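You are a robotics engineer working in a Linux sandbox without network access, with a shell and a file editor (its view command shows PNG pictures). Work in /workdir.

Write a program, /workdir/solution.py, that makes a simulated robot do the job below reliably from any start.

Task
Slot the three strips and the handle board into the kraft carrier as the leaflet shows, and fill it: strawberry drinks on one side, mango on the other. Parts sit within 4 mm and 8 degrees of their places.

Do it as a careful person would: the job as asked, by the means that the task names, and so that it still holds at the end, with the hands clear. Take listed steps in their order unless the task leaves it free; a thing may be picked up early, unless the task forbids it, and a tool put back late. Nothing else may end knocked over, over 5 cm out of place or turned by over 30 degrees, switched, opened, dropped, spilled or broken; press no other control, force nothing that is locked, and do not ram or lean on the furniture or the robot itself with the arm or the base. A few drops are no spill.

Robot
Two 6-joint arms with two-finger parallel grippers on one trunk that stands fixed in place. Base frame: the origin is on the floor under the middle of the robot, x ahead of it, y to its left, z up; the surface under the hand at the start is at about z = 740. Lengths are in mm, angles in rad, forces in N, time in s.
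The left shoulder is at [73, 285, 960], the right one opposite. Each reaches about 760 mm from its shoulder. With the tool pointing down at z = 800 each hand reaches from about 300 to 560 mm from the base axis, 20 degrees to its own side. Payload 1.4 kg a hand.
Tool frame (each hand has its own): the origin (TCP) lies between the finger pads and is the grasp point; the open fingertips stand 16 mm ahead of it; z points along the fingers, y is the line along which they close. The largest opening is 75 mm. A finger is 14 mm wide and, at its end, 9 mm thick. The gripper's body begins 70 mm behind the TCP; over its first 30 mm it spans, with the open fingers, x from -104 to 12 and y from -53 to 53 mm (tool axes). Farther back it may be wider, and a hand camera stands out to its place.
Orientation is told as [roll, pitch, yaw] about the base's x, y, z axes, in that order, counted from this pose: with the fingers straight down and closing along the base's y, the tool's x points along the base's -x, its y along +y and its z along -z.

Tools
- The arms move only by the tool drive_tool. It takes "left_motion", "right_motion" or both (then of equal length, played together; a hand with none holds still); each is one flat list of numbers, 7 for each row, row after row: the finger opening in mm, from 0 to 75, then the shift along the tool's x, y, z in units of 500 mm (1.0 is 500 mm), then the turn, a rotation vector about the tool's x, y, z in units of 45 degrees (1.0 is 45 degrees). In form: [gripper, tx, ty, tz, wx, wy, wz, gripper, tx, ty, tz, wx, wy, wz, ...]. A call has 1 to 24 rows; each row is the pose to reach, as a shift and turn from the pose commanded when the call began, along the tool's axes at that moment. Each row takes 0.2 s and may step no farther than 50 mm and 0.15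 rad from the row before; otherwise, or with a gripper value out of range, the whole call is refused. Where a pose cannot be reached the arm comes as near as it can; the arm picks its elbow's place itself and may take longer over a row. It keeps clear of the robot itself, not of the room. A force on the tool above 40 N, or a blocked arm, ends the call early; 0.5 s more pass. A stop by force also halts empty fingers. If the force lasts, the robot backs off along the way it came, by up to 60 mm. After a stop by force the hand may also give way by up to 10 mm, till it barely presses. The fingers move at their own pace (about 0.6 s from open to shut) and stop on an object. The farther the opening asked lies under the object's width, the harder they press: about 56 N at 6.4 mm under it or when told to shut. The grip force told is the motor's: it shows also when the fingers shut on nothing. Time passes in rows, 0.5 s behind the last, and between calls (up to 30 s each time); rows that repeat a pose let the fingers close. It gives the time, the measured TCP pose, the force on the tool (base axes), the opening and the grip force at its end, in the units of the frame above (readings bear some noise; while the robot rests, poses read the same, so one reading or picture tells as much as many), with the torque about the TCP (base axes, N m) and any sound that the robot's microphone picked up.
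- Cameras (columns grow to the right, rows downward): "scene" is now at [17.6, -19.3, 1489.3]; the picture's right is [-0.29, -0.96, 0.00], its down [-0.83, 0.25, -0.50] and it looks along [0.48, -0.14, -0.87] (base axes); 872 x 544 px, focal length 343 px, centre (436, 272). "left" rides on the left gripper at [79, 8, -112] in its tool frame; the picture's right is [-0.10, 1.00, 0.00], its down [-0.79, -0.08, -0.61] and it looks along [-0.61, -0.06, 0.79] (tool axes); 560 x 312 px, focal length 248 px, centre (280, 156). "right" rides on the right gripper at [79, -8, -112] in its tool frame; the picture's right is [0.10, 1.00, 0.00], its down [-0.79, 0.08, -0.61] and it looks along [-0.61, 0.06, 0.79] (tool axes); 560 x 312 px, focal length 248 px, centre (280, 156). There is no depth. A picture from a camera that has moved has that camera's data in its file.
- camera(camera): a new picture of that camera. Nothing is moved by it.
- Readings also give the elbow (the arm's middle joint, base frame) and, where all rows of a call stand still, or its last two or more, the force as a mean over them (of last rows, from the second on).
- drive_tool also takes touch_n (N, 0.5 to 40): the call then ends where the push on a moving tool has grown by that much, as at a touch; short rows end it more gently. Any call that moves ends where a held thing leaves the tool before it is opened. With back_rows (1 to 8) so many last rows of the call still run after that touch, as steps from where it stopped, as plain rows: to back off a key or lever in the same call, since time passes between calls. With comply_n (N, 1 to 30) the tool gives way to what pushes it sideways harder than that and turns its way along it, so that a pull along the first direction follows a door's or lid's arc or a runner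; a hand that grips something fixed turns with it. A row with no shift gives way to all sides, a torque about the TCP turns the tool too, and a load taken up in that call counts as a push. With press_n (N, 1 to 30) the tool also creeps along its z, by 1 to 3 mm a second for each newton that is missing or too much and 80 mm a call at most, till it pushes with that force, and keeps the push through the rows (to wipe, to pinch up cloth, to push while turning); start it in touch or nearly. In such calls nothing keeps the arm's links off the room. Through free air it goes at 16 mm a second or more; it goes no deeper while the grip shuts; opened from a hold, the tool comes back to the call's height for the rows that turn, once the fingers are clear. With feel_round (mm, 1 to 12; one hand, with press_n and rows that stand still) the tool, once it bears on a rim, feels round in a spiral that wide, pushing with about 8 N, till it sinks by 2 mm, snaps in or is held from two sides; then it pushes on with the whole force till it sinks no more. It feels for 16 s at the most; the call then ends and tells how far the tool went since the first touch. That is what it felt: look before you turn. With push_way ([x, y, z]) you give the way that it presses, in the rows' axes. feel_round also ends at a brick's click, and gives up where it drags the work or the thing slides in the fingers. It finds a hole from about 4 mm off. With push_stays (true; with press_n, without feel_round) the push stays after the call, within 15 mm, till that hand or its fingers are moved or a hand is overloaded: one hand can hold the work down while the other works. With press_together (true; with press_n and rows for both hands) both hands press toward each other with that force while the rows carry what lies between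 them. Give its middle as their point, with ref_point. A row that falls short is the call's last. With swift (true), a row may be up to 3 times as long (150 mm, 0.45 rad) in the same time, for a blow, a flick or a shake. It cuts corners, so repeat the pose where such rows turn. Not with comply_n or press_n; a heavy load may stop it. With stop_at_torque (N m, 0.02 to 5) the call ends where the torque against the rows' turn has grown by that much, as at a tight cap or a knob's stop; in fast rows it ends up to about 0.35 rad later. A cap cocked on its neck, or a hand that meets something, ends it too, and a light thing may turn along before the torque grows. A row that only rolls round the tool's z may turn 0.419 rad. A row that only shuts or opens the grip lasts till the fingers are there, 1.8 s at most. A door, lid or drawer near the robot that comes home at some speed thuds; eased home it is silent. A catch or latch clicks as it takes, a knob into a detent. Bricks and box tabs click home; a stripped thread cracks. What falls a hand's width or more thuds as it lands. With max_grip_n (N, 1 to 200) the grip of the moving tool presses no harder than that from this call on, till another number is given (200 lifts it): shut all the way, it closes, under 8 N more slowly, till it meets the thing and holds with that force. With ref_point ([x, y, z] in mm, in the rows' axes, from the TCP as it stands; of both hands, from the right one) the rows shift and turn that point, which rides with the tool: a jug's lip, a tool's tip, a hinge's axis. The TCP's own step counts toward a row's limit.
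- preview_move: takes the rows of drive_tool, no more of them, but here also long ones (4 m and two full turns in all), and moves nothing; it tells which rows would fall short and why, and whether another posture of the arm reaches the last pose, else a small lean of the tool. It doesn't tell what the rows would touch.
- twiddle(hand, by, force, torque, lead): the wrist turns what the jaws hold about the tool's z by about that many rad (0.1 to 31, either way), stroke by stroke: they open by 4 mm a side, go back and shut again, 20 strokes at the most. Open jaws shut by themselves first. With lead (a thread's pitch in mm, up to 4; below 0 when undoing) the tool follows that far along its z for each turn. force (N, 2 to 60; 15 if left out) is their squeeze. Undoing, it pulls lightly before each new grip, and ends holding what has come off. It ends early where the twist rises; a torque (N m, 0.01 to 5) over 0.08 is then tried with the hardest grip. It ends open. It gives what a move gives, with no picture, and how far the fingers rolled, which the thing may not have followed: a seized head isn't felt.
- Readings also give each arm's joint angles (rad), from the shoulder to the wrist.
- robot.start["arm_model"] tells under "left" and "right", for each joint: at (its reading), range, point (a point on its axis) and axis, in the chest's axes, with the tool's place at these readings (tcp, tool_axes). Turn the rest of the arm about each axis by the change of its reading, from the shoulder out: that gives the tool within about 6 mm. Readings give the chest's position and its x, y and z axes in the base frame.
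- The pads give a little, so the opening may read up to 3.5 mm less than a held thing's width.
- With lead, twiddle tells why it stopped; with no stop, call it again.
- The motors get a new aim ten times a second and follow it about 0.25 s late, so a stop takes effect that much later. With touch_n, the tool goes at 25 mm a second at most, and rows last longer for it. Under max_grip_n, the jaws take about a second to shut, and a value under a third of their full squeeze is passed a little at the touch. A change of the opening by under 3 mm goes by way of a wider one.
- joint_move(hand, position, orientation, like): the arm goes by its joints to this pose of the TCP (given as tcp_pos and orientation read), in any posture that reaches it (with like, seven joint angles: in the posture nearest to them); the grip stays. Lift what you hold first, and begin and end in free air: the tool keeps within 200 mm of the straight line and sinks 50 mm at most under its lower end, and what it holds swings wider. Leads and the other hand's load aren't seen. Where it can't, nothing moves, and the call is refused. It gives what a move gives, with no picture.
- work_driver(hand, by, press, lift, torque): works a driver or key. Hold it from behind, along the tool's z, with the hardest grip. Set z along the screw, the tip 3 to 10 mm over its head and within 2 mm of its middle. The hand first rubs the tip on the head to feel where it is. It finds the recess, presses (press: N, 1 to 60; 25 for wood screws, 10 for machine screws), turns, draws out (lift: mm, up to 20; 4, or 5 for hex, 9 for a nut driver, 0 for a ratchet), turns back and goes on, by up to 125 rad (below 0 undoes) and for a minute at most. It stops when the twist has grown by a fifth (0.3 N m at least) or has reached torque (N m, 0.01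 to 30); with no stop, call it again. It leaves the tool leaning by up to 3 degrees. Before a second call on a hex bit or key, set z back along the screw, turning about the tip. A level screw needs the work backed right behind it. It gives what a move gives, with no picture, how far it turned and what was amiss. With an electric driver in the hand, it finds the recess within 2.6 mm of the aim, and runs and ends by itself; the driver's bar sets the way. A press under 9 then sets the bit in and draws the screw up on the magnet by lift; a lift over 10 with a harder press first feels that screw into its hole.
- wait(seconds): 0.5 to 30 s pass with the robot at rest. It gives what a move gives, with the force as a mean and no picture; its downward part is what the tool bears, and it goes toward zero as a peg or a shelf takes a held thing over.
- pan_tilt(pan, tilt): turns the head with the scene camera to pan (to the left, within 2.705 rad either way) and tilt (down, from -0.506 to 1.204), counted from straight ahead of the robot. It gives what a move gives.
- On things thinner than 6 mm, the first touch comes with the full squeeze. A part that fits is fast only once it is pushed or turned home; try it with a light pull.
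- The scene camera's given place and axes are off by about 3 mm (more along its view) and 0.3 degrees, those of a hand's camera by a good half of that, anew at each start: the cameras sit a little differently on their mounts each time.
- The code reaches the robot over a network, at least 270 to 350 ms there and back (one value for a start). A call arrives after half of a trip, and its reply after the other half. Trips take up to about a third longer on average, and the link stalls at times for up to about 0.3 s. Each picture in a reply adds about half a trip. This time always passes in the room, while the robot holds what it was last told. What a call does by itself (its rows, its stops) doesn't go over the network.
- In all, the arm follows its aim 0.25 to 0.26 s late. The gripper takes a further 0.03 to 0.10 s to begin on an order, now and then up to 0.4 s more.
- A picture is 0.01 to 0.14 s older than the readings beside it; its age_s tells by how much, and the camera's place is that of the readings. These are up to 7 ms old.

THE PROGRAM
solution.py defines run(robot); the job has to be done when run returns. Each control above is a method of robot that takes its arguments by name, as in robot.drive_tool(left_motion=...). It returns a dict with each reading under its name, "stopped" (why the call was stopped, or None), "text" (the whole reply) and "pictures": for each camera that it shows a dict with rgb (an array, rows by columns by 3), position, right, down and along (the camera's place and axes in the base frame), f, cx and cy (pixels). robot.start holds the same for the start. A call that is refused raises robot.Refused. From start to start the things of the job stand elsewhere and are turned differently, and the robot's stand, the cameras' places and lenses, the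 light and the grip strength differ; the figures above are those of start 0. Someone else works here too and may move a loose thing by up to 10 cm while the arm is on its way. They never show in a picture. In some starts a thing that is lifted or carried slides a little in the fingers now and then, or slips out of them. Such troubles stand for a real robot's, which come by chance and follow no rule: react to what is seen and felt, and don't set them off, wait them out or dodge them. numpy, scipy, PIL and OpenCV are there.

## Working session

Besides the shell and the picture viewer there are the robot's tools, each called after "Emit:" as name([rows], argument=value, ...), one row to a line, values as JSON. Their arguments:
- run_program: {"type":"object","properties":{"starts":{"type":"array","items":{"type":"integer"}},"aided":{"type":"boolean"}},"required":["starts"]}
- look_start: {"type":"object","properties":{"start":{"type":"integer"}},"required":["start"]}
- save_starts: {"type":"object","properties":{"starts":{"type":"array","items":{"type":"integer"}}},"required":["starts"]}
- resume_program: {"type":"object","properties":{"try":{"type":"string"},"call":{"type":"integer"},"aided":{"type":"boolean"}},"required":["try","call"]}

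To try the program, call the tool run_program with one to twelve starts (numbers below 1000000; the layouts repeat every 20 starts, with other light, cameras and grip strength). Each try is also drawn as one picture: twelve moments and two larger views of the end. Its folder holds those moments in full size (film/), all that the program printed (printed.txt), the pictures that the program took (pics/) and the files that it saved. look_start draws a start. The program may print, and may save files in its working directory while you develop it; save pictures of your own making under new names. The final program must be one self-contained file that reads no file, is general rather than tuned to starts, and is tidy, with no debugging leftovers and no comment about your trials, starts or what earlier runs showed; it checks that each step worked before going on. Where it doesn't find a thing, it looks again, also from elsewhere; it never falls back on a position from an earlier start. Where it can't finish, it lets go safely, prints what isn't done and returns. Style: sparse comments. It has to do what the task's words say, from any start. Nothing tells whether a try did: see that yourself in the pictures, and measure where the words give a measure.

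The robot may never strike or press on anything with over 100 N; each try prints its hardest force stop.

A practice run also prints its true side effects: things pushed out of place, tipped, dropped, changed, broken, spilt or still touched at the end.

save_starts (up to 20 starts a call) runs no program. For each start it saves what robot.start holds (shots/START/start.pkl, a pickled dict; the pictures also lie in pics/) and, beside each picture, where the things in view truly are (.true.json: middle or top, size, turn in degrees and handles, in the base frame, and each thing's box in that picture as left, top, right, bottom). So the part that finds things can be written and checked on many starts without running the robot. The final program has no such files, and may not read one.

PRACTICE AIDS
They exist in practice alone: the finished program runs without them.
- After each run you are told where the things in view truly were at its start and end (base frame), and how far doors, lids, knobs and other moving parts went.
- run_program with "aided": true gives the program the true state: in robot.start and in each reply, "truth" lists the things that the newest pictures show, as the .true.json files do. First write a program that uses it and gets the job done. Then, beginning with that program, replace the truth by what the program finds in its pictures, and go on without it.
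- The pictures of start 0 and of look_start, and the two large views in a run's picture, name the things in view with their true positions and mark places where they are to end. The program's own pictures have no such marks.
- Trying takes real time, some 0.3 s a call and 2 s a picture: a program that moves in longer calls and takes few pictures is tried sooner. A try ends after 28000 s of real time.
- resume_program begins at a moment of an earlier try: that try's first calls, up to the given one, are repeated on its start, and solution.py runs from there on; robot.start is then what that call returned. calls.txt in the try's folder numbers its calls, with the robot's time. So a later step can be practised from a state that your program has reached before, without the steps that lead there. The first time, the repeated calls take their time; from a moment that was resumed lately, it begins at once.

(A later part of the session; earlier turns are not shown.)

```bash
cd /workdir && cat src/scout.py src/table.py
```

```text
ON_TABLE, UPRIGHT = spread_of(8, 8, .2, .1, .1, 4), spread_of(8, 8, .2, .1, .1, .01)
NUDGED, SHOVED = spread_of(1, 1, 0, 0, 0, .6), spread_of(8, 8, 0, 0, 0, 4)
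JOLTS = {CARRIER: SHOVED, STRIP: SHOVED, BOARD: SHOVED, BOTTLE: spread_of(8, 8, 0, 0, 0, 0)}
Region = namedtuple('Region', 'shape T')


def fallen(body):
    return body.T[2, 2] < np.cos(np.radians(12))


def anyhow(body, mm, degrees):
    """The covariance of a pose that is equally unsure every way."""
    spin = 0 if body.shape is BOTTLE else degrees
    return spread_of(mm, mm, mm, degrees, degrees, spin, about=pose(body.shape.middle))


class Scout(Station):
    """Knows the things of the job and their places, and finds them again when they have moved or fallen."""

    def __init__(self, robot):
        super().__init__(robot)
        self.holders = self.carrier, self.rack, self.stand = self.thing(CARRIER), self.thing(RACK), self.thing(STAND)
        self.leaflets = [self.thing(LEAFLET) for _ in range(2)]
        self.strips, self.board = [self.thing(STRIP) for _ in range(3)], self.thing(BOARD)
        self.bottles = {flavour: [self.thing(BOTTLE) for _ in range(4)] for flavour in FLAVOURS}
        self.cards = [*self.strips, self.board]
        self.colours = {card: 'card' for card in self.cards}
        self.colours.update({bottle: flavour for flavour in FLAVOURS for bottle in self.bottles[flavour]})
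        self.parts = list(self.colours)
        self.slots = {STRIP: (self.rack, [pose((0, y, FLOOR)) for y in RACK_Y]), BOARD: (self.stand, [pose(Z * FLOOR)])}
        for card, T in zip(self.cards, self.slots[STRIP][1] + self.slots[BOARD][1]):
            card.put(T, spread_of(1.5, .3, .2, 2, .2, .3), self.slots[card.shape][0])
        self.calibrated, self.near_side = [], None

    def seats(self, part):
        """Where the part may go, in the carrier's frame."""
        if part is self.board:
            return [pose(Z * FLOOR, turn(Z * a)) for a in (0, np.pi)]
        if part.shape is STRIP:
            return [pose((x, 0, FLOOR), turn(Z * a)) for x in SLOTS_X for a in (np.pi / 2, -np.pi / 2)]
        if self.near_side is None:
            self.near_side = -1 if self.carrier.T[0, 1] > 0 else 1
        side = self.near_side * (1 if self.colours[part] == FLAVOURS[0] else -1)
        return [pose((x, side * CELLS_Y, FLOOR)) for x in CELLS_X]

    def vacant(self, places, holder, part):
        taken = [other.local for other in self.whole(holder)[1] if other.shape is part.shape and other is not part]
        return [T for T in places if all(np.linalg.norm((there - T)[:3, 3]) > 15 for there in taken)]

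    def open_seats(self, part):
        return self.vacant(self.seats(part), self.carrier, part)[:4 if part.shape is BOTTLE else 2]

    def seated(self, part):
        if not part.known or part.parent is not self.carrier:
            return False
        if part.shape is STRIP and self.seated(self.board):
            return True
        level = np.cos(np.radians(7))
        return any(np.linalg.norm(T[:3, 3]) < 3.5 and T[2, 2] > level and (part.shape is BOTTLE or T[0, 0] > level)
                   for T in (inverse(seat) @ part.local for seat in self.seats(part)))

    def set_down(self, body, T):
        body.put(flat(*T[:2, 3], yaw_of(T)), UPRIGHT if body.shape is BOTTLE else ON_TABLE)

    def survey(self):
        """Checks on everything in a picture from the head, and looks in it for what is missing."""
        for arm in self.arms:
            self.park(arm)
        view = self.look()
        if not self.leaflets[0].known:
            for leaflet, fit in zip(self.leaflets, find_leaflets(view)):
                self.set_down(leaflet, fit.T)
        for holder in self.holders:
            self.find_holder(view, holder)
        for part in self.parts:
            if part.known and part.parent in (self.rack, self.stand) and part.parent.known:
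                upper = apply(part.T, part.shape.face[part.shape.face[:, 2] > 20])
                part.known = bool(lookup(view, view.tints['card'], upper, 1).mean() > .45)
                part.loosen(spread_of(1, .2, .1, 3, .1, .2) * bool(self.calibrated))
            loose = part.parent in (None, self.carrier) and not self.seated(part)
            if part.known and part.shape is BOTTLE and not fallen(part) and part.parent not in self.arms:
                seen = capped(view, self.colours[part], part.T, [] if loose else self.standing([part]))
                part.known = bool(seen > (.6 if loose else .45))
            if part.known and loose:
                part.known = bool(self.measure(view, part, .55))
        self.find_drinks(view)
        return view

    def turn_head(self):
        self.robot.pan_tilt(pan=self.random.uniform(-.45, .25), tilt=self.random.uniform(1.0, 1.15))
        self.head.loosen(spread_of(.5, .5, .5, .1, .1, .1))

    def find_holder(self, view, body):
        shape, parts = self.whole(body)
        others = [other for other in self.standing(parts) if other[0] is not BOTTLE]
        if not body.known:
            self.set_down(body, find_brown(view, shape, NEAR, FAR, -np.pi / 2, others).T)
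        else:
            there = body.T[:2, 3]
            fit = find_brown(view, shape, there - 130, there + 130, yaw_of(body.T), others)
            if fit.score > refine(view, shape, body.T, body.T, loose_root(), others, (3, 2)).score + 3:
                self.set_down(body, fit.T)
            else:
                body.loosen(NUDGED * 4)
        body.known = bool(self.measure(view, body, .4, shape=shape, but=parts))

    def find_drinks(self, view):
        """Looks for the missing drinks among what stands on the table."""
        found = find_bottles(view, self.standing())
        for flavour, bottles in self.bottles.items():
            fits = [fit for kind, fit in found if kind == flavour and fit.share > .58]
            for bottle, fit in zip([b for b in bottles if not b.known], fits):
                self.set_down(bottle, fit.T)
                self.measure(view, bottle)

    def find_holders(self):
        """Has the hands look for a carrier, rack or stand that the head did not find."""
        for holder in self.holders:
            needed = holder is self.carrier or any(card.parent is holder for card in self.cards)
            for arm in self.arms:
                region = Region(CARRIER, flat(380, 100 * arm.side, 0))
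                if needed and not holder.known and self.face(arm, region, (300, 420)):
                    self.find_holder(self.look(arm), holder)
            if needed and not holder.known:
                raise Trouble('the carrier, the rack or the stand is not to be seen')

    def usual_places(self, part):
        """The vacant slots and cells that a part may have dropped into."""
        if part.shape is BOTTLE:
            cells = [pose((x, y, FLOOR)) for x in CELLS_X for y in (-CELLS_Y, CELLS_Y)]
            return [self.carrier.T @ T for T in self.vacant(cells, self.carrier, part)]
        holder, slots = self.slots[part.shape]
        return [body.T @ T for body, places in ((holder, slots), (self.carrier, self.seats(part)[::2]))
                for T in self.vacant(places, body, part)]

    def find_part(self, part, overview):
        """Looks for a part that has fallen or is hidden: from the head, then closely from several places."""
        last = np.clip(part.T[:2, 3], (270, -380), (480, 220))
        regions = [flat(*last, np.pi / 2), self.carrier.T]
        regions += [flat(*last + self.random.uniform(-90, 90, 2), 1) for _ in range(2)]
        views, guesses, aim = [overview], self.usual_places(part), np.zeros(3)
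        for _ in range(8):
            fit = find_fallen(views, part.shape, self.colours[part], self.standing(), guesses, self.random)
            part.put(fit.T, anyhow(part, 2, 2.5))
            middle = apply(fit.T, part.shape.middle)
            aimed, plain = np.linalg.norm(middle - aim) < 30, fit.share > .75 and fit.count > 50
            if len(views) > 1 and (aimed or plain) and fit.count > 25 and self.measure(views[-1], part, .56):
                if (np.abs(apply(inverse(self.carrier.T), middle)[:2]) < (89, 46)).all():
                    part.hand_to(self.carrier)
                return
            if fit.share > .45 and not aimed:
                target, aim, guesses = part, middle, guesses + [fit.T]
            else:
                part.known, target = False, Region(CARRIER, regions.pop(0)) if regions else None
            if target is None:
                return
            arms = sorted(self.arms, key=lambda arm: self.random.normal(-arm.side * target.T[1, 3], 100))
            arm = next((arm for arm in arms if self.face(arm, target, (190, 310))), None)
            part.known = False
            if arm:
                views.append(self.arrive(arm))
                self.take_in(views[-1])
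                if part.shape is BOTTLE:
                    self.find_drinks(views[-1])
            if part.known:
                return

    def calibrate(self, arm):
        """Finds the hand's camera on its mount from the fingers, and the joints' errors from the things."""
        for _ in range(3):
            if self.face(arm, self.carrier, (270, 380), 29):
                view = self.look(arm, masked=False)
                if arm.grip > 60:
                    self.measure(view, arm.fingers, shape=finger_shape(arm.width))
                self.mask(view)
                if self.locate(view):
                    self.take_in(view)
                    self.calibrated.append(arm)
                    return
        raise Trouble(f'the {arm.hand} camera does not find the things')

    def face(self, arm, body, distances=(170, 280), margin=25.0):
        """Brings the hand's camera to a new place with a good view of the body; returns whether there is one."""
        self.park(self.other(arm))
        points = apply(body.T, body.shape.lines[::len(body.shape.lines) // 12, 0])
        T = self.viewpoint(arm, points, lambda view: self.sharpness(view, body), distances, margin, stay=False)
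        if T is not None:
            self.travel(arm, T)
        return T is not None

    def arrive(self, arm):
        """A first picture after a long way."""
        view = self.look(arm)
        self.locate(view)
        return view

    def see_whole(self, view, body, need, jolt=None):
        """Measures the cards that stand in a thing, as each may lean, and then all of it together."""
        for part in self.whole(body)[1][1:]:
            if part.shape is not BOTTLE:
                self.measure(view, part, .62)
        shape, parts = self.whole(body)
        return self.measure(view, body, need, jolt, shape, parts)

    def see(self, view, body):
        """Makes sure of a thing's place; returns whether it is in the picture's field at all."""
        shape, parts = self.whole(body)
        if len(view.marks(shape, body.T, self.standing(parts))[0]) < 35:
            return False
        jolt = anyhow(body, 4, 4) if fallen(body) else JOLTS.get(body.shape)
        if self.see_whole(view, body, .5 if body.shape is BOTTLE else .47, jolt) is False:
            body.loosen(SHOVED)
            body.known = body in self.holders
            raise Trouble('a thing is not where it was')
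        return True

    def take_in(self, view, but=()):
        """Measures whatever else the picture shows well."""
        for thing in self.things:
            if thing.known and thing.parent is None and thing.shape is not LEAFLET and thing not in but:
                U = view.pixels(apply(thing.T, thing.shape.middle))
                if view.open_at(U) and np.linalg.norm(thing.T[:3, 3] - view.T[:3, 3]) < 400:
                    self.see_whole(view, thing, .65)

    def see_load(self, view, part):
        """Makes sure of how a part sits in the fingers."""
        before, slide = part.local, spread_of(3, .2, 3, .5, 6, .5, about=inverse(part.local) @ pose(Z * 8))
        if all(self.measure(view, part, .42, jolt) is False for jolt in (slide, 6 * slide + anyhow(part, 1, 2))):
            raise Trouble('the part in the fingers is not as it should be')
        if np.linalg.norm(unstep(inverse(before) @ part.local)[3:]) > .12:
            raise Trouble('a part has turned in the fingers')


class Station:
    """The robot and the things on its table: looking at them, and moving between them."""
    MARGIN = 18.0

    def __init__(self, robot):
        self.robot, self.belief, self.things = robot, Belief(), []
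        self.arms = [Arm(robot, self.belief, hand) for hand in ('left', 'right')]
        self.head, self.head_given = Body(self.belief), camera_pose(robot.start['pictures']['scene'])
        self.head.put(self.head_given, spread_of(3, 3, 4, .35, .35, .35))
        self.random, self.clutter = np.random.default_rng(0), None

    def thing(self, shape):
        self.things.append(Body(self.belief, shape))
        return self.things[-1]

    def other(self, arm):
        return self.arms[arm is self.arms[0]]

    def standing(self, but=()):
        things = [(thing.shape, thing.T) for thing in self.things if thing.known and thing not in but]
        return [(TRUNK, np.eye(4)), *things]

    def look(self, arm=None, masked=True):
        name = arm.hand if arm else 'scene'
        pic = self.robot.camera(camera=name)['pictures'][name]
        if arm:
            arm.note_pose(camera_pose(pic) @ inverse(arm.mount))
        else:
            self.head.local = camera_pose(pic) @ inverse(self.head_given) @ self.head.local
            self.head_given = camera_pose(pic)
        view = View(pic, arm.camera if arm else self.head)
        if masked:
            self.mask(view)
        return view

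    def mask(self, view):
        view.T = view.camera.T
        for arm in self.arms:
            balls = () if view.camera is arm.camera else np.delete(arm.bulk(arm.q)[0], np.s_[11:-4], 0)
            view.cover([apply(arm.T, hull) for hull in hand_hulls(arm.width)], balls)

    def whole(self, body):
        """The shape of a body together with what stands in it, and these things."""
        inside = [thing for thing in self.things if thing.known and thing.parent is body]
        return Group([(body.shape, np.eye(4))] + [(thing.shape, thing.local) for thing in inside]), [body] + inside

    def fit(self, view, body, shape, but, extra=0.0):
        """The best fit within what is believed of the body's pose, widened by the covariance extra."""
        view.T, J = view.camera.T, body.against(view.camera)
        root = np.linalg.cholesky(J @ self.belief.P @ J.T + extra + spread_of(.2, .2, .2, .1, .1, .1))
        return search(view, shape, body.T, root, self.standing(but))

    def measure(self, view, body, need=.45, jolt=None, shape=None, but=()):
        """Fits the body to the picture and learns from it; returns whether it was there (None if it can't tell).

        jolt is the covariance of a sudden shift, which is believed only where the picture speaks clearly for it.
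        """
        shape, but = shape or body.shape, [body, *but]
        fit = self.fit(view, body, shape, but)
        if jolt is not None and fit.share < .8:
            wide = self.fit(view, body, shape, but, jolt)
            if wide.score > fit.score + 2 + .06 * wide.count and wide.share > need + .1:
                body.loosen(jolt)
                fit = wide
        if fit.count < 12 or fit.share < need:
            return False if fit.count >= 12 and fit.share < .8 * need else None
        middle = pose(shape.middle)
        if fit.rough:
            floor = spread_of(1, 1, 1, .5, .5, .5, about=middle)
            self.belief.learn(body.against(view.camera), fit.info, fit.pull, floor)
            fit = self.fit(view, body, shape, but)
        if fit.share >= need:
            far = max(1, np.linalg.norm(apply(body.T, shape.middle) - view.T[:3, 3]) / 250)
            floor = spread_of(.15, .15, .2, .15, .15, .1, about=middle) * far ** 2
            self.belief.learn(body.against(view.camera), fit.info, fit.pull, floor)
        view.T = view.camera.T
        return True

    def locate(self, view, but=()):
        """Finds roughly where the camera is, from all that stands on the table taken as one rigid thing."""
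        things = [thing for thing in self.things if thing.known and thing.shape is not LEAFLET and thing not in but
                  and thing.parent not in self.arms]
        anchor = min(things, key=lambda thing: np.linalg.norm(thing.T[:3, 3] - apply(view.T, Z * 200)))
        shape = Group([(thing.shape, inverse(anchor.T) @ thing.T) for thing in things])
        fit = self.fit(view, anchor, shape, things, spread_of(1, 1, 1, .3, .3, .3))
        if fit.share < .42 or fit.count < 80:
            return False
        self.belief.learn(anchor.against(view.camera), fit.info, fit.pull, spread_of(2, 2, 2, .6, .6, .6))
        view.T = view.camera.T
        return True

    def clearance(self, arm, q, width=None, but=()):
        """For each posture, the room to the things, above all clutter, and to the other arm."""
        T, bulk = arm.chain.frames(q)[0], arm.bulk(q)
        balls = hand_balls(arm.grip if width is None else width)
        if arm.load and arm.load not in but:
            balls = np.vstack([balls, carried(arm.load.local[None], arm.load.shape.balls)[0]])
        balls = np.concatenate([carried(T, balls), bulk[:, 7:11]], 1)
        P, r = balls[..., :3].reshape(-1, 3), balls[..., 3].ravel()
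        lowest = P[:, 2] - r
        room = np.minimum(lowest - TABLE, self.clutter.gap(P) - r) if self.clutter else lowest - TABLE
        for shape, at in self.standing([*but, arm.load]):
            near = np.abs(apply(inverse(at), P) - shape.box[0]) < shape.box[1] + r[:, None] + 30
            near = near[:, 0] & near[:, 1] & near[:, 2]
            room[near] = np.minimum(room[near], gap(shape, at, P[near]) - r[near])
        other = self.other(arm)
        mine, others = arm.bulk(arm.as_read(q)), other.bulk(other.as_read([other.q, *other.ahead])).reshape(1, -1, 4)
        arms = np.minimum(apart(mine[:, 3:], others) - 22, arm.leeway(q) + 8)
        return np.c_[np.minimum(room.reshape(len(T), -1).min(1), 30), lowest.reshape(len(T), -1).min(1) - CLUTTER, arms]

    def route(self, arm, goal):
        """Joint angles on a free way to the posture goal, or None."""
        ends = np.array([arm.q, goal])
        poses, at_ends = arm.chain.frames(ends)[0], self.clearance(arm, ends)

        def slack(q):
            away = np.linalg.norm(arm.chain.frames(q)[0][:, None, :3, 3] - poses[:, :3, 3], axis=2)
            need = np.minimum((at_ends - 1.5 + .3 * away[..., None]).min(1), self.MARGIN)
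            return (self.clearance(arm, q) - need).min(1)

        def leg(a, b):
            return np.linspace(a, b, int(np.abs((b - a) * (1.5, 1.5, 1.2, 1, 1, .6)).max() / .045) + 2)[1:]

        if slack(leg(*ends)).min() >= 0:
            return ends
        lifted, room = arm.solve(np.array([raised(T, h) for T in poses for h in (25, 50, 80, 120)]))
        around = ends[0] + self.random.random((240, 1)).round(1) * (ends[1] - ends[0])
        around[:120] = np.repeat(ends, 60, 0)
        around += self.random.normal(0, (.1, .2, .2, .2, .05, .05), (240, 6)) * self.random.uniform(.2, 1.5, (240, 1))
        around = np.clip(around, arm.chain.low + .1, arm.chain.high - .1)
        nodes = np.vstack([lifted[room > .02], around[around[:, 2] > .45]])
        nodes = np.vstack([ends, nodes[slack(nodes) > 1]])
        cost = np.linalg.norm((nodes[:, None] - nodes) * (1.5, 1.5, 1.2, .7, .7, .3), axis=2)
        queue, came = [(0, 0, 0, 0)], {}
        for _ in range(500):
            while queue and queue[0][2] in came:
                heapq.heappop(queue)
            if not queue:
                break
            _, spent, i, before = heapq.heappop(queue)
            if i and slack(leg(nodes[before], nodes[i])).min() < 0:
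                continue
            came[i] = before
            if i == 1:
                way = [1]
                while way[0]:
                    way.insert(0, came[way[0]])
                return nodes[way]
            for j in range(len(nodes)):
                heapq.heappush(queue, (spent + cost[i, j] + 1.5 * cost[j, 1], spent + cost[i, j] + .05, j, i))
        return None

    def travel(self, arm, goal):
        q, room = arm.solve(goal)
        if room[0] < 0:
            raise Trouble(f'the {arm.hand} hand cannot reach {goal[:3, 3].round()}')
        if self.clearance(arm, q)[0, 2] < self.MARGIN:
            self.park(self.other(arm))
        way = self.route(arm, q[0])
        if way is None and not self.parked(self.other(arm)) and goal is not arm.rest:
            self.park(self.other(arm))
            way = self.route(arm, q[0])
        if way is None:
            raise Trouble(f'the {arm.hand} arm finds no free way to {goal[:3, 3].round()}')
        rows = []
        for a, b in zip(way, way[1:]):
            t = np.linspace(0, 1, int(np.abs((b - a) * (1.4, 1.4, 1.2, 1, 1, .8)).max() / .085) + 3)[1:, None]
            rows.append(a + (b - a) * (.4 * t + .3 * (1 - np.cos(np.pi * t))))
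        if not arm.follow(np.vstack(rows)):
            self.check_load(arm)
            raise Trouble(f'the {arm.hand} arm was stopped on its way')
        self.check_load(arm)

    def check_load(self, arm):
        if arm.load and not arm.holding():
            raise Trouble('a part slipped out of the fingers')

    def parked(self, arm):
        return arm.miss(arm.rest) < 50

    def park(self, arm):
        if not self.parked(arm):
            self.travel(arm, arm.rest)

    def headroom(self, arm, T, low, high, way=raised):
        """The highest pose, between low and high over T, up to which the hand can rise straight."""
        poses = np.array([way(T, height) for height in np.linspace(low, high, 8)])
        reachable = np.cumprod(arm.solve(poses)[1] > .025)
        return poses[max(reachable.sum() - 1, 0)]

    def lookouts(self, arm, points, distances, margin, stay):
        """Random free poses of the hand from which the points lie in its camera's field."""
        n, middle = 1500, points.mean(0)
        draw = lambda low, high: self.random.uniform(low, high, n)
        bearing = arm.bearing(pose(middle))
        poses = hand_pose(np.zeros(3), bearing + draw(-1.6, 1.6), draw(-.1, .9), draw(-.35, .35))
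        view = View(self.robot.start['pictures'][arm.hand], arm.camera)
        view.cover([apply(arm.T, hull) for hull in hand_hulls(arm.width)], rim=6)
        view.T = arm.camera.local
        aims = view.T[:3, 3] + view.rays(np.c_[draw(90, 470), draw(50, 180)]) * draw(*distances)[:, None]
        poses[:, :3, 3] = middle - (poses[:, :3, :3] @ aims[..., None])[..., 0]
        if stay:
            poses[0] = arm.T
        U = view.pixels((points - poses[:, None, :3, 3]) @ poses[:, :3, :3])
        poses = poses[(view.open_at(U).mean(1) > .7) & ((U > 8) & (U < view.size - 8)).all((1, 2))
                      & (poses[:, 2, 3] > CLUTTER + 25)]
        if len(poses):
            q, room = arm.solve(poses)
            poses, q = poses[room > .12], q[room > .12]
        return list(poses[(self.clearance(arm, q) > (margin, 20, self.MARGIN + 4)).all(1)]) if len(poses) else []

    def viewpoint(self, arm, points, worth, distances, margin=25.0, stay=True):
        """A free pose from which the hand's camera sees the points, the best by worth(view)."""
        poses, view = [], View(self.robot.start['pictures'][arm.hand], arm.camera)
        for _ in range(5):
            if len(poses) < 30:
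                poses += self.lookouts(arm, points, distances, margin, stay)
        best = None
        for T in poses[:60]:
            view.T, view.free = T @ arm.camera.local, np.ones_like(view.free)
            other = self.other(arm)
            view.cover([apply(at, hull) for at, width in ((T, arm.width), (other.T, other.width))
                        for hull in hand_hulls(width)], np.delete(other.bulk(other.q)[0], np.s_[11:-4], 0))
            value = worth(view) + .4 * (arm.miss(T) < 1)
            if best is None or value > best[0]:
                best = value, T

    def sharpness(self, view, body, alike=()):
        """How well a picture from there would fix the body's pose; edges in front of alike things count little."""
        mid, half = view.marks(body.shape, body.T, self.standing([body]), 10.0)
        U, _, normals = view.normals(body.T, mid, half)
        scale = np.repeat([1, body.shape.radius / 2], 3)
        J = view.jacobian(body.T, mid, normals) @ carry(pose(-body.shape.middle)) / scale
        J[hidden(view.T[:3, 3], view.on_level(U, TABLE), alike)] *= .5
        return -np.log(np.trace(np.linalg.inv(J.T @ J + np.eye(6) / 9)))
```

```bash
cd /workdir && cat mk.sh dev/mk; tail -c 2500 runs/042_start79/printed.txt; cat runs/042_start79/calls.txt | sed -n 375,384p | cut -c1-250
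```

```text
#!/bin/bash
cd /workdir; cat src/{head,geom,chain,vis,shapes,world,arm,find,table,scout,plan,job}.py "$@" > solution.py; python -m py_compile solution.py
#!/bin/bash
cd /workdir; ./mk.sh dev/harness.py dev/drop.py dev/cfg.py dev/e9.py; date
Looking again: the hand does not get to a part
call 362 stopped: stopped in row 8 (right hand): the held thing left the tool; the commanded pose is now the measured one
Looking again: a part slipped out of the fingers
call 379 stopped: stopped in row 8 (right hand): the held thing left the tool; the commanded pose is now the measured one
Looking again: a part slipped out of the fingers
call 380 stopped: stopped in row 1 (right hand): the held thing left the tool; the commanded pose is now the measured one
The carrier is built and filled.
seated 12 cpu 249
375 777.6 s camera
376 779.0 s drive_tool
377 780.1 s drive_tool
378 781.8 s drive_tool
379 784.8 s drive_tool
380 785.9 s drive_tool
381 787.1 s drive_tool
382 788.4 s drive_tool
383 789.9 s drive_tool
384 791.3 s pan_tilt
```

```bash
cd /workdir && cat src/vis.py src/world.py
```

```text
class Prism:
    """Outlines in the frame's xy plane, drawn out from z0 to z1."""

    def __init__(self, loops, z0, z1, frame=np.eye(4)):
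        self.loops = [np.array(l, float) for l in loops]
        self.a = np.vstack(self.loops)
        self.b = np.vstack([np.roll(l, -1, 0) for l in self.loops])
        self.z0, self.z1, self.frame = z0, z1, frame

    def edges(self, levels=None, uprights=True):
        lift = lambda P, z: np.c_[P, np.full(len(P), z)]
        E = [np.stack([lift(self.a, z), lift(self.b, z)], 1) for z in levels or (self.z0, self.z1)]
        if uprights:
            E.append(np.stack([lift(self.a, self.z0), lift(self.a, self.z1)], 1))
        return apply(self.frame, np.vstack(E))

    def hides(self, eye, P):
        back = inverse(self.frame)
        P, eye = apply(back, P), apply(back, eye)
        d = eye - P
        d[np.abs(d[:, 2]) < 1e-6, 2] = 1e-6
        t = np.sort(np.c_[self.z0 + .02 - P[:, 2], self.z1 - .02 - P[:, 2]] / d[:, 2:], 1)
        t0, t1 = np.maximum(t[:, 0], .4 / np.linalg.norm(d, axis=1)), np.minimum(t[:, 1], 1)
        out = np.zeros(len(P), bool)
        k = np.flatnonzero(t1 > t0)
        s, u = P[k, :2] + d[k, :2] * t0[k, None], d[k, :2] * (t1 - t0)[k, None]
        e = self.b - self.a
        w = self.a[None] - s[:, None]
        den = u[:, None, 0] * e[:, 1] - u[:, None, 1] * e[:, 0]
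        den[np.abs(den) < 1e-12] = 1e-12
        along = (w[..., 0] * e[:, 1] - w[..., 1] * e[:, 0]) / den
        across = (w[..., 0] * u[:, None, 1] - w[..., 1] * u[:, None, 0]) / den
        cut = (across >= 0) & (across < 1) & (along > 0)
        out[k] = (cut & (along < 1)).any(1) | (cut.sum(1) % 2 == 1)
        return out


def rectangle(w, d, x=0.0, y=0.0):
    return [(x - w / 2, y - d / 2), (x + w / 2, y - d / 2), (x + w / 2, y + d / 2), (x - w / 2, y + d / 2)]


def pieces(edges, counts):
    """Cuts each edge into about so many pieces; gives their middles and (shortened) half spans."""
    n = np.rint(counts).astype(int)
    which = np.repeat(np.arange(len(edges)), n)
    k = np.arange(len(which)) - np.repeat(np.cumsum(n) - n, n)
    span = (edges[which, 1] - edges[which, 0]) / n[which, None]
    return edges[which, 0] + span * (k[:, None] + .5), span * .4


def hidden(eye, P, bodies):
    """Which of the points one of the bodies, each a shape and its pose, hides from the eye."""
    out = np.zeros(len(P), bool)
    for shape, T in bodies:
        back = inverse(T)
        e, Q = apply(back, eye), apply(back, P)
        near = ~out & (np.linalg.norm(np.cross(unit(Q - e), shape.middle - e), axis=1) < shape.radius)
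        if near.any():
            out[near] = shape.hides(e, Q[near])
    return out


def camera_pose(pic):
    R = np.array([pic['right'], pic['down'], pic['along']], float).T
    return pose(pic['position'], Rotation.from_matrix(R).as_matrix())


class View:
    """A picture, its camera's pose T, and the mask of the pixels that the robot itself doesn't cover."""

    def __init__(self, pic, camera=None):
        self.camera, self.T = camera, camera.T if camera else camera_pose(pic)
        self.f, self.c = pic['f'], np.array([pic['cx'], pic['cy']]) - .5
        self.rgb = np.ascontiguousarray(pic['rgb'][..., :3])
        self.tone = np.sqrt(self.rgb.astype(np.float32) + 8) * 22
        self.size = np.array(self.rgb.shape[1::-1])
        self.free = np.ones(self.rgb.shape[:2], np.uint8)

    def pixels(self, P):
        C = apply(inverse(self.T), P)
        return C[..., :2] / np.maximum(C[..., 2:], 1.0) * self.f + self.c

    def rays(self, U):
        U = np.atleast_2d(U)
        return unit(np.c_[(U - self.c) / self.f, np.ones(len(U))] @ self.T[:3, :3].T)

    def on_level(self, U, z):
        d = self.rays(U)
        return self.T[:3, 3] + d * ((z - self.T[2, 3]) / np.minimum(d[:, 2], -1e-3))[:, None]

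    def sample(self, image, U):
        rows = U.reshape(-1, U.shape[-2], 2).astype(np.float32)
        out = cv2.remap(image, rows[..., 0], rows[..., 1], cv2.INTER_LINEAR, borderMode=cv2.BORDER_REPLICATE)
        return out.reshape(U.shape[:-1] + image.shape[2:])

    def open_at(self, U):
        inside = ((U > 2) & (U < self.size - 3)).all(-1)
        I = np.clip(np.rint(U), 0, self.size - 1).astype(int)
        return inside & (self.free[I[..., 1], I[..., 0]] > 0)

    def cover(self, hulls=(), balls=(), rim=2):
        covered, back = np.zeros_like(self.free), inverse(self.T)
        for hull in hulls:
            if apply(back, hull)[:, 2].min() > 15:
                cv2.fillConvexPoly(covered, cv2.convexHull(np.rint(self.pixels(hull)).astype(np.int32)), 1)
        for ball in balls:
            depth = apply(back, ball[:3])[2]
            if depth > ball[3] + 15:
                cv2.circle(covered, tuple(int(u) for u in self.pixels(ball[:3])), int(ball[3] * self.f / depth), 1, -1)
        self.free &= 1 - cv2.dilate(covered, np.ones((2 * rim + 1,) * 2))

    def marks(self, shape, T, others=(), piece=7.0):
        """Short visible pieces of the shape's edges: middles and half spans in the shape's frame."""
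        E = shape.edges(apply(inverse(T), self.T[:3, 3]))
        depth = apply(inverse(self.T) @ T, E)[..., 2]
        size = np.linalg.norm(np.diff(self.pixels(apply(T, E)), axis=1)[:, 0], axis=1)
        keep = (depth.min(1) > 5) & (size > 1.5)
        mid, half = pieces(E[keep], np.clip(size[keep] / piece, 1, 60))
        P = apply(T, np.vstack([mid - half, mid + half]))
        ok = self.open_at(self.pixels(P))
        ok[ok] = ~hidden(self.T[:3, 3], P[ok], [(shape, T), *others])
        ok = ok.reshape(2, -1).all(0)
        return mid[ok], half[ok]

    def normals(self, T, mid, half):
        U = self.pixels(apply(T, mid))
        t = self.pixels(apply(T, mid + half)) - U
        return U, t, unit(t[:, ::-1] * [-1, 1])

    def edge_profiles(self, U, t, n, reach):
        """Edge strength across each mark, in half pixels from -reach to reach."""
        s = np.arange(-2 * reach - 1, 2 * reach + 2) / 2
        along = U[:, None] + np.linspace(-1, 1, 5)[:, None] * t[:, None]
        spots = along[:, :, None] + s[:, None] * n[:, None, None]
        colour = cv2.GaussianBlur(self.sample(self.tone, spots).mean(1), (5, 1), .9)
        g = colour[:, 2:] - colour[:, :-2]
        grey = g.mean(-1, keepdims=True)
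        strength = np.sqrt(grey[..., 0] ** 2 + 1.5 * ((g - grey) ** 2).sum(-1))
        return strength * self.open_at(spots[:, 2, 1:-1])

    def jacobian(self, T, mid, n):
        M = inverse(self.T) @ T
        C = apply(M, mid)
        g = np.c_[n, -(n * C[:, :2]).sum(1) / C[:, 2]] * (self.f / C[:, 2:]) @ M[:3, :3]
        return np.c_[g, np.cross(mid, g)]

    @cached_property
    def slopes(self):
        """For each of twelve directions, a map of how clear an edge across it is."""
        soft, maps = cv2.GaussianBlur(self.tone, (0, 0), .7), []
        gx, gy = (cv2.Sobel(soft, cv2.CV_32F, a, 1 - a) / 8 for a in (1, 0))
        for a in np.arange(12) * np.pi / 12:
            on = np.linalg.norm(gx * np.cos(a) + gy * np.sin(a), axis=2)
            off = np.linalg.norm(gy * np.cos(a) - gx * np.sin(a), axis=2)
            g = np.maximum(on - 1.5 * off, 0).astype(np.float32)
            g = cv2.dilate(g / (g + 12), np.ones((2, 2)))
            maps.append(cv2.GaussianBlur(g - cv2.blur(g, (15, 15)), (0, 0), 1.0))
        return np.array(maps)

    @cached_property
    def tints(self):
        """How much each pixel looks like a flavour, the table, anything brown, or the dividers' pale card."""
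        r, g, b = np.moveaxis(np.log(cv2.GaussianBlur(self.rgb, (0, 0), .6).astype(np.float32) + 12), 2, 0)
        over = lambda v, low, high: np.clip((v - low) / (high - low), 0, 1)
        table = over(g - r, .03, .12) * over(g - b, -.05, .02)
        against_table = lambda v, usual: v - float(np.median(np.r_[v[table > .8], [usual] * 300]))
        warm, red = against_table(r - b, -.06), against_table(r - g, -.18)
        return {'strawberry': over(r - g, .4, .65) * over(b - g, -.02, .1),
                'mango': over(r - b, .85, 1.15) * over(g - b, .45, .65),
                'table': table, 'brown': over(r - g, 0, .08) * over(g - b, 0, .1),
                'card': over(warm, .2, .28) * over(warm, .56, .48) * over(red, .22, .27) * over(red, .44, .38)}

    def halved(self):
        """The same view with half as many pixels each way."""
        small = View(dict(rgb=cv2.pyrDown(self.rgb), f=self.f / 2, cx=self.c[0] / 2 + .5, cy=self.c[1] / 2 + .5), self)
        small.free = self.free[::2, ::2]
        return small


def peaks(strength, reach, keep=6):
    a, b, c = strength[:, :-2], strength[:, 1:-1], strength[:, 2:]
    height = np.where((b > a) & (b >= c) & (a > 0) & (c > 0), b, 0)
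    where = (np.arange(1, strength.shape[1] - 1) + .5 * (a - c) / np.minimum(a - 2 * b + c, -1e-6)) / 2 - reach
    best = np.argsort(-height, 1)[:, :keep]
    height = np.take_along_axis(height, best, 1)
    return np.where(height > 0, np.take_along_axis(where, best, 1), 1e3), height ** 2 / (height ** 2 + 36)


class Fit:
    """A fitted pose; share is the part of its count edge marks that met an edge, info and pull feed the filter."""

    def __init__(self, T, score=-1e3, share=0.0, count=0, info=None, pull=None):
        self.T, self.score, self.share, self.count, self.info, self.pull = T, score, share, count, info, pull
        self.rough = False


def refine(view, shape, T, prior, root, others=(), reaches=(5, 3, 2)):
    """Fits the pose T to the picture's edges; root's columns are the one-sigma steps from prior."""
    weight = np.linalg.pinv(root)
    for reach in reaches:
        mid, half = view.marks(shape, T, others)
        if len(mid) < 4:
            return Fit(T)
        U, t, n = view.normals(T, mid, half)
        S, W = peaks(view.edge_profiles(U, t, n, reach), reach, min(6, 2 * reach))
        J, away = view.jacobian(T, mid, n), unstep(inverse(prior) @ T)
        A, x0, x = J @ root, weight @ away, np.zeros(root.shape[1])
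        for sigma in np.geomspace(reach * .4, .5, 8):
            r = S - (A @ x)[:, None]
            like = W * np.exp(-.5 * (r / sigma) ** 2)
            like /= like.sum(1, keepdims=True) + .15
            sure, k = like.sum(1), .4 / sigma ** 2
            x += np.linalg.solve(k * A.T @ (A * sure[:, None]) + np.eye(len(x)), k * A.T @ (like * r).sum(1) - x0 - x)
        T = T @ step(root @ x)
    hit = (W * np.exp(-.5 * ((S - (A @ x)[:, None]) / .6) ** 2)).max(1)
    info = k * J.T @ (J * sure[:, None])
    return Fit(T, hit.sum() - .3 * len(hit) - .5 * ((x0 + x) ** 2).sum(), hit.mean(), len(hit),
               info, k * J.T @ (like * S).sum(1) + info @ away)


def search(view, shape, T, root, others=(), tries=6):
    """Like refine, but tries poses all over the range that root allows wherever that is wider than a few pixels."""
    mid, half = view.marks(shape, T, others)
    if len(mid) < 6:
        return Fit(T)
    some = np.linspace(0, len(mid) - 1, min(len(mid), 220)).astype(int)
    U, _, n = view.normals(T, mid[some], half[some])
    A = np.stack([view.jacobian(T, mid[some], np.tile(e, (len(U), 1))) for e in np.eye(2)], 1) @ root
    _, sizes, axes = np.linalg.svd((A * n[..., None]).sum(1) / np.sqrt(len(U)), full_matrices=False)
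    if sizes[0] < 1.3:
        return refine(view, shape, T, T, root, others)
    pitch = 1.4
    while np.prod(2 * np.floor(3.3 * sizes / pitch) + 1) > 1.2e5:
        pitch *= 1.1
    x = np.stack(np.meshgrid(*(np.arange(-k, k + 1) * pitch / max(size, 1e-6) for size, k in
                               zip(sizes, np.floor(3.3 * sizes / pitch)))), -1).reshape(-1, 6)
    x = x[(x ** 2).sum(1) < 14]
    maps = view.slopes * view.free
    maps[:, [0, -1]] = maps[:, :, [0, -1]] = 0
    kind = np.rint(np.arctan2(n[:, 1], n[:, 0]) / np.pi * 12).astype(int) % 12
    scores, shifts = -.0015 * (x ** 2).sum(1), (x @ axes).astype(np.float32)
    for k, u, a in zip(kind, U.astype(np.float32) + .5, A.astype(np.float32)):
        column, row = (np.clip(shifts @ a[i] + u[i], 0, view.size[i] - 1).astype(np.int32) for i in (0, 1))
        scores += maps[k][row, column] / len(U)
    fits = [refine(view, shape, T, T, root, others)]
    for _ in range(tries):
        i = scores.argmax()
        if scores[i] > -1:
            fits.append(refine(view, shape, T @ step(root @ shifts[i]), T, root, others))
        scores[np.linalg.norm((x - x[i]) * sizes, axis=1) < max(3.5, 1.5 * pitch)] = -1
    best = max(fits, key=lambda fit: fit.score)
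    best.rough = True
    return best


class Belief:
    """A Kalman filter over everything that is uncertain: joints, camera mounts and the poses of things."""

    def __init__(self):
        self.x, self.P, self.bodies = np.zeros(STATES), np.zeros((STATES, STATES)), []
        self.used = 0

    def reserve(self, sigma):
        block = np.arange(self.used, self.used + len(sigma))
        self.used += len(sigma)
        self.P[block, block] = np.square(sigma)
        return block

    def learn(self, J, info, pull, floor=0.0):
        """Takes in a measurement of J @ error, given in information form."""
        S = J @ self.P @ J.T + floor
        K = self.P @ J.T @ np.linalg.inv(np.eye(len(J)) + info @ S)
        self.x += K @ pull
        self.P -= K @ info @ J @ self.P
        self.P = (self.P + self.P.T) / 2
        for body in self.bodies:
            body.local = body.local @ step(self.x[body.block])
            self.x[body.block] = 0


def sigmas(x, y, z, roll, pitch, yaw):
    """Millimetres and degrees as one vector of mm and rad."""
    return np.r_[x, y, z, np.radians([roll, pitch, yaw])]


def carry(T):
    """Maps a small step of a frame to the step of a frame that rides on it at T."""
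    A, Rt = np.zeros((6, 6)), T[:3, :3].T
    A[:3, :3] = A[3:, 3:] = Rt
    A[:3, 3:] = Rt @ np.cross(T[:3, 3], np.eye(3))
    return A


def spread_of(*sizes, about=np.eye(4)):
    """The covariance of a pose that is unsure by so many mm and degrees along and round the axes of about."""
    A = carry(inverse(about)) * sigmas(*sizes)
    return A @ A.T


class Body:
    """An uncertain pose, on its own or riding on a parent (a hand or another body)."""

    def __init__(self, belief, shape=None):
        self.belief, self.shape, self.block = belief, shape, belief.reserve(np.zeros(6))
        self.parent, self.local, self.known = None, np.eye(4), False
        belief.bodies.append(self)

    @property
    def T(self):
        return self.parent.T @ self.local if self.parent else self.local

    def jacobian(self):
        J = carry(self.local) @ self.parent.jacobian() if self.parent else np.zeros((6, STATES))
        J[:, self.block] += np.eye(6)
        return J

    def against(self, other):
        return self.jacobian() - carry(inverse(other.T) @ self.T) @ other.jacobian()

    def put(self, T, spread, parent=None):
        self.parent, self.local, self.known = parent, T, True
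        self.belief.P[self.block] = self.belief.P[:, self.block] = 0
        self.loosen(spread)

    def loosen(self, spread):
        self.belief.P[np.ix_(self.block, self.block)] += spread

    def hand_to(self, parent):
        F = np.eye(STATES)
        F[self.block] = self.against(parent) if parent else self.jacobian()
        self.parent, self.local = parent, inverse(parent.T) @ self.T if parent else self.T
        self.belief.P = F @ self.belief.P @ F.T

    def tie(self, other, T, sigma):
        """Learns that this body is at T on the other one."""
        info = np.diag(1 / np.square(sigma))
        self.belief.learn(self.against(other), info, info @ unstep(inverse(self.T) @ other.T @ T))
```

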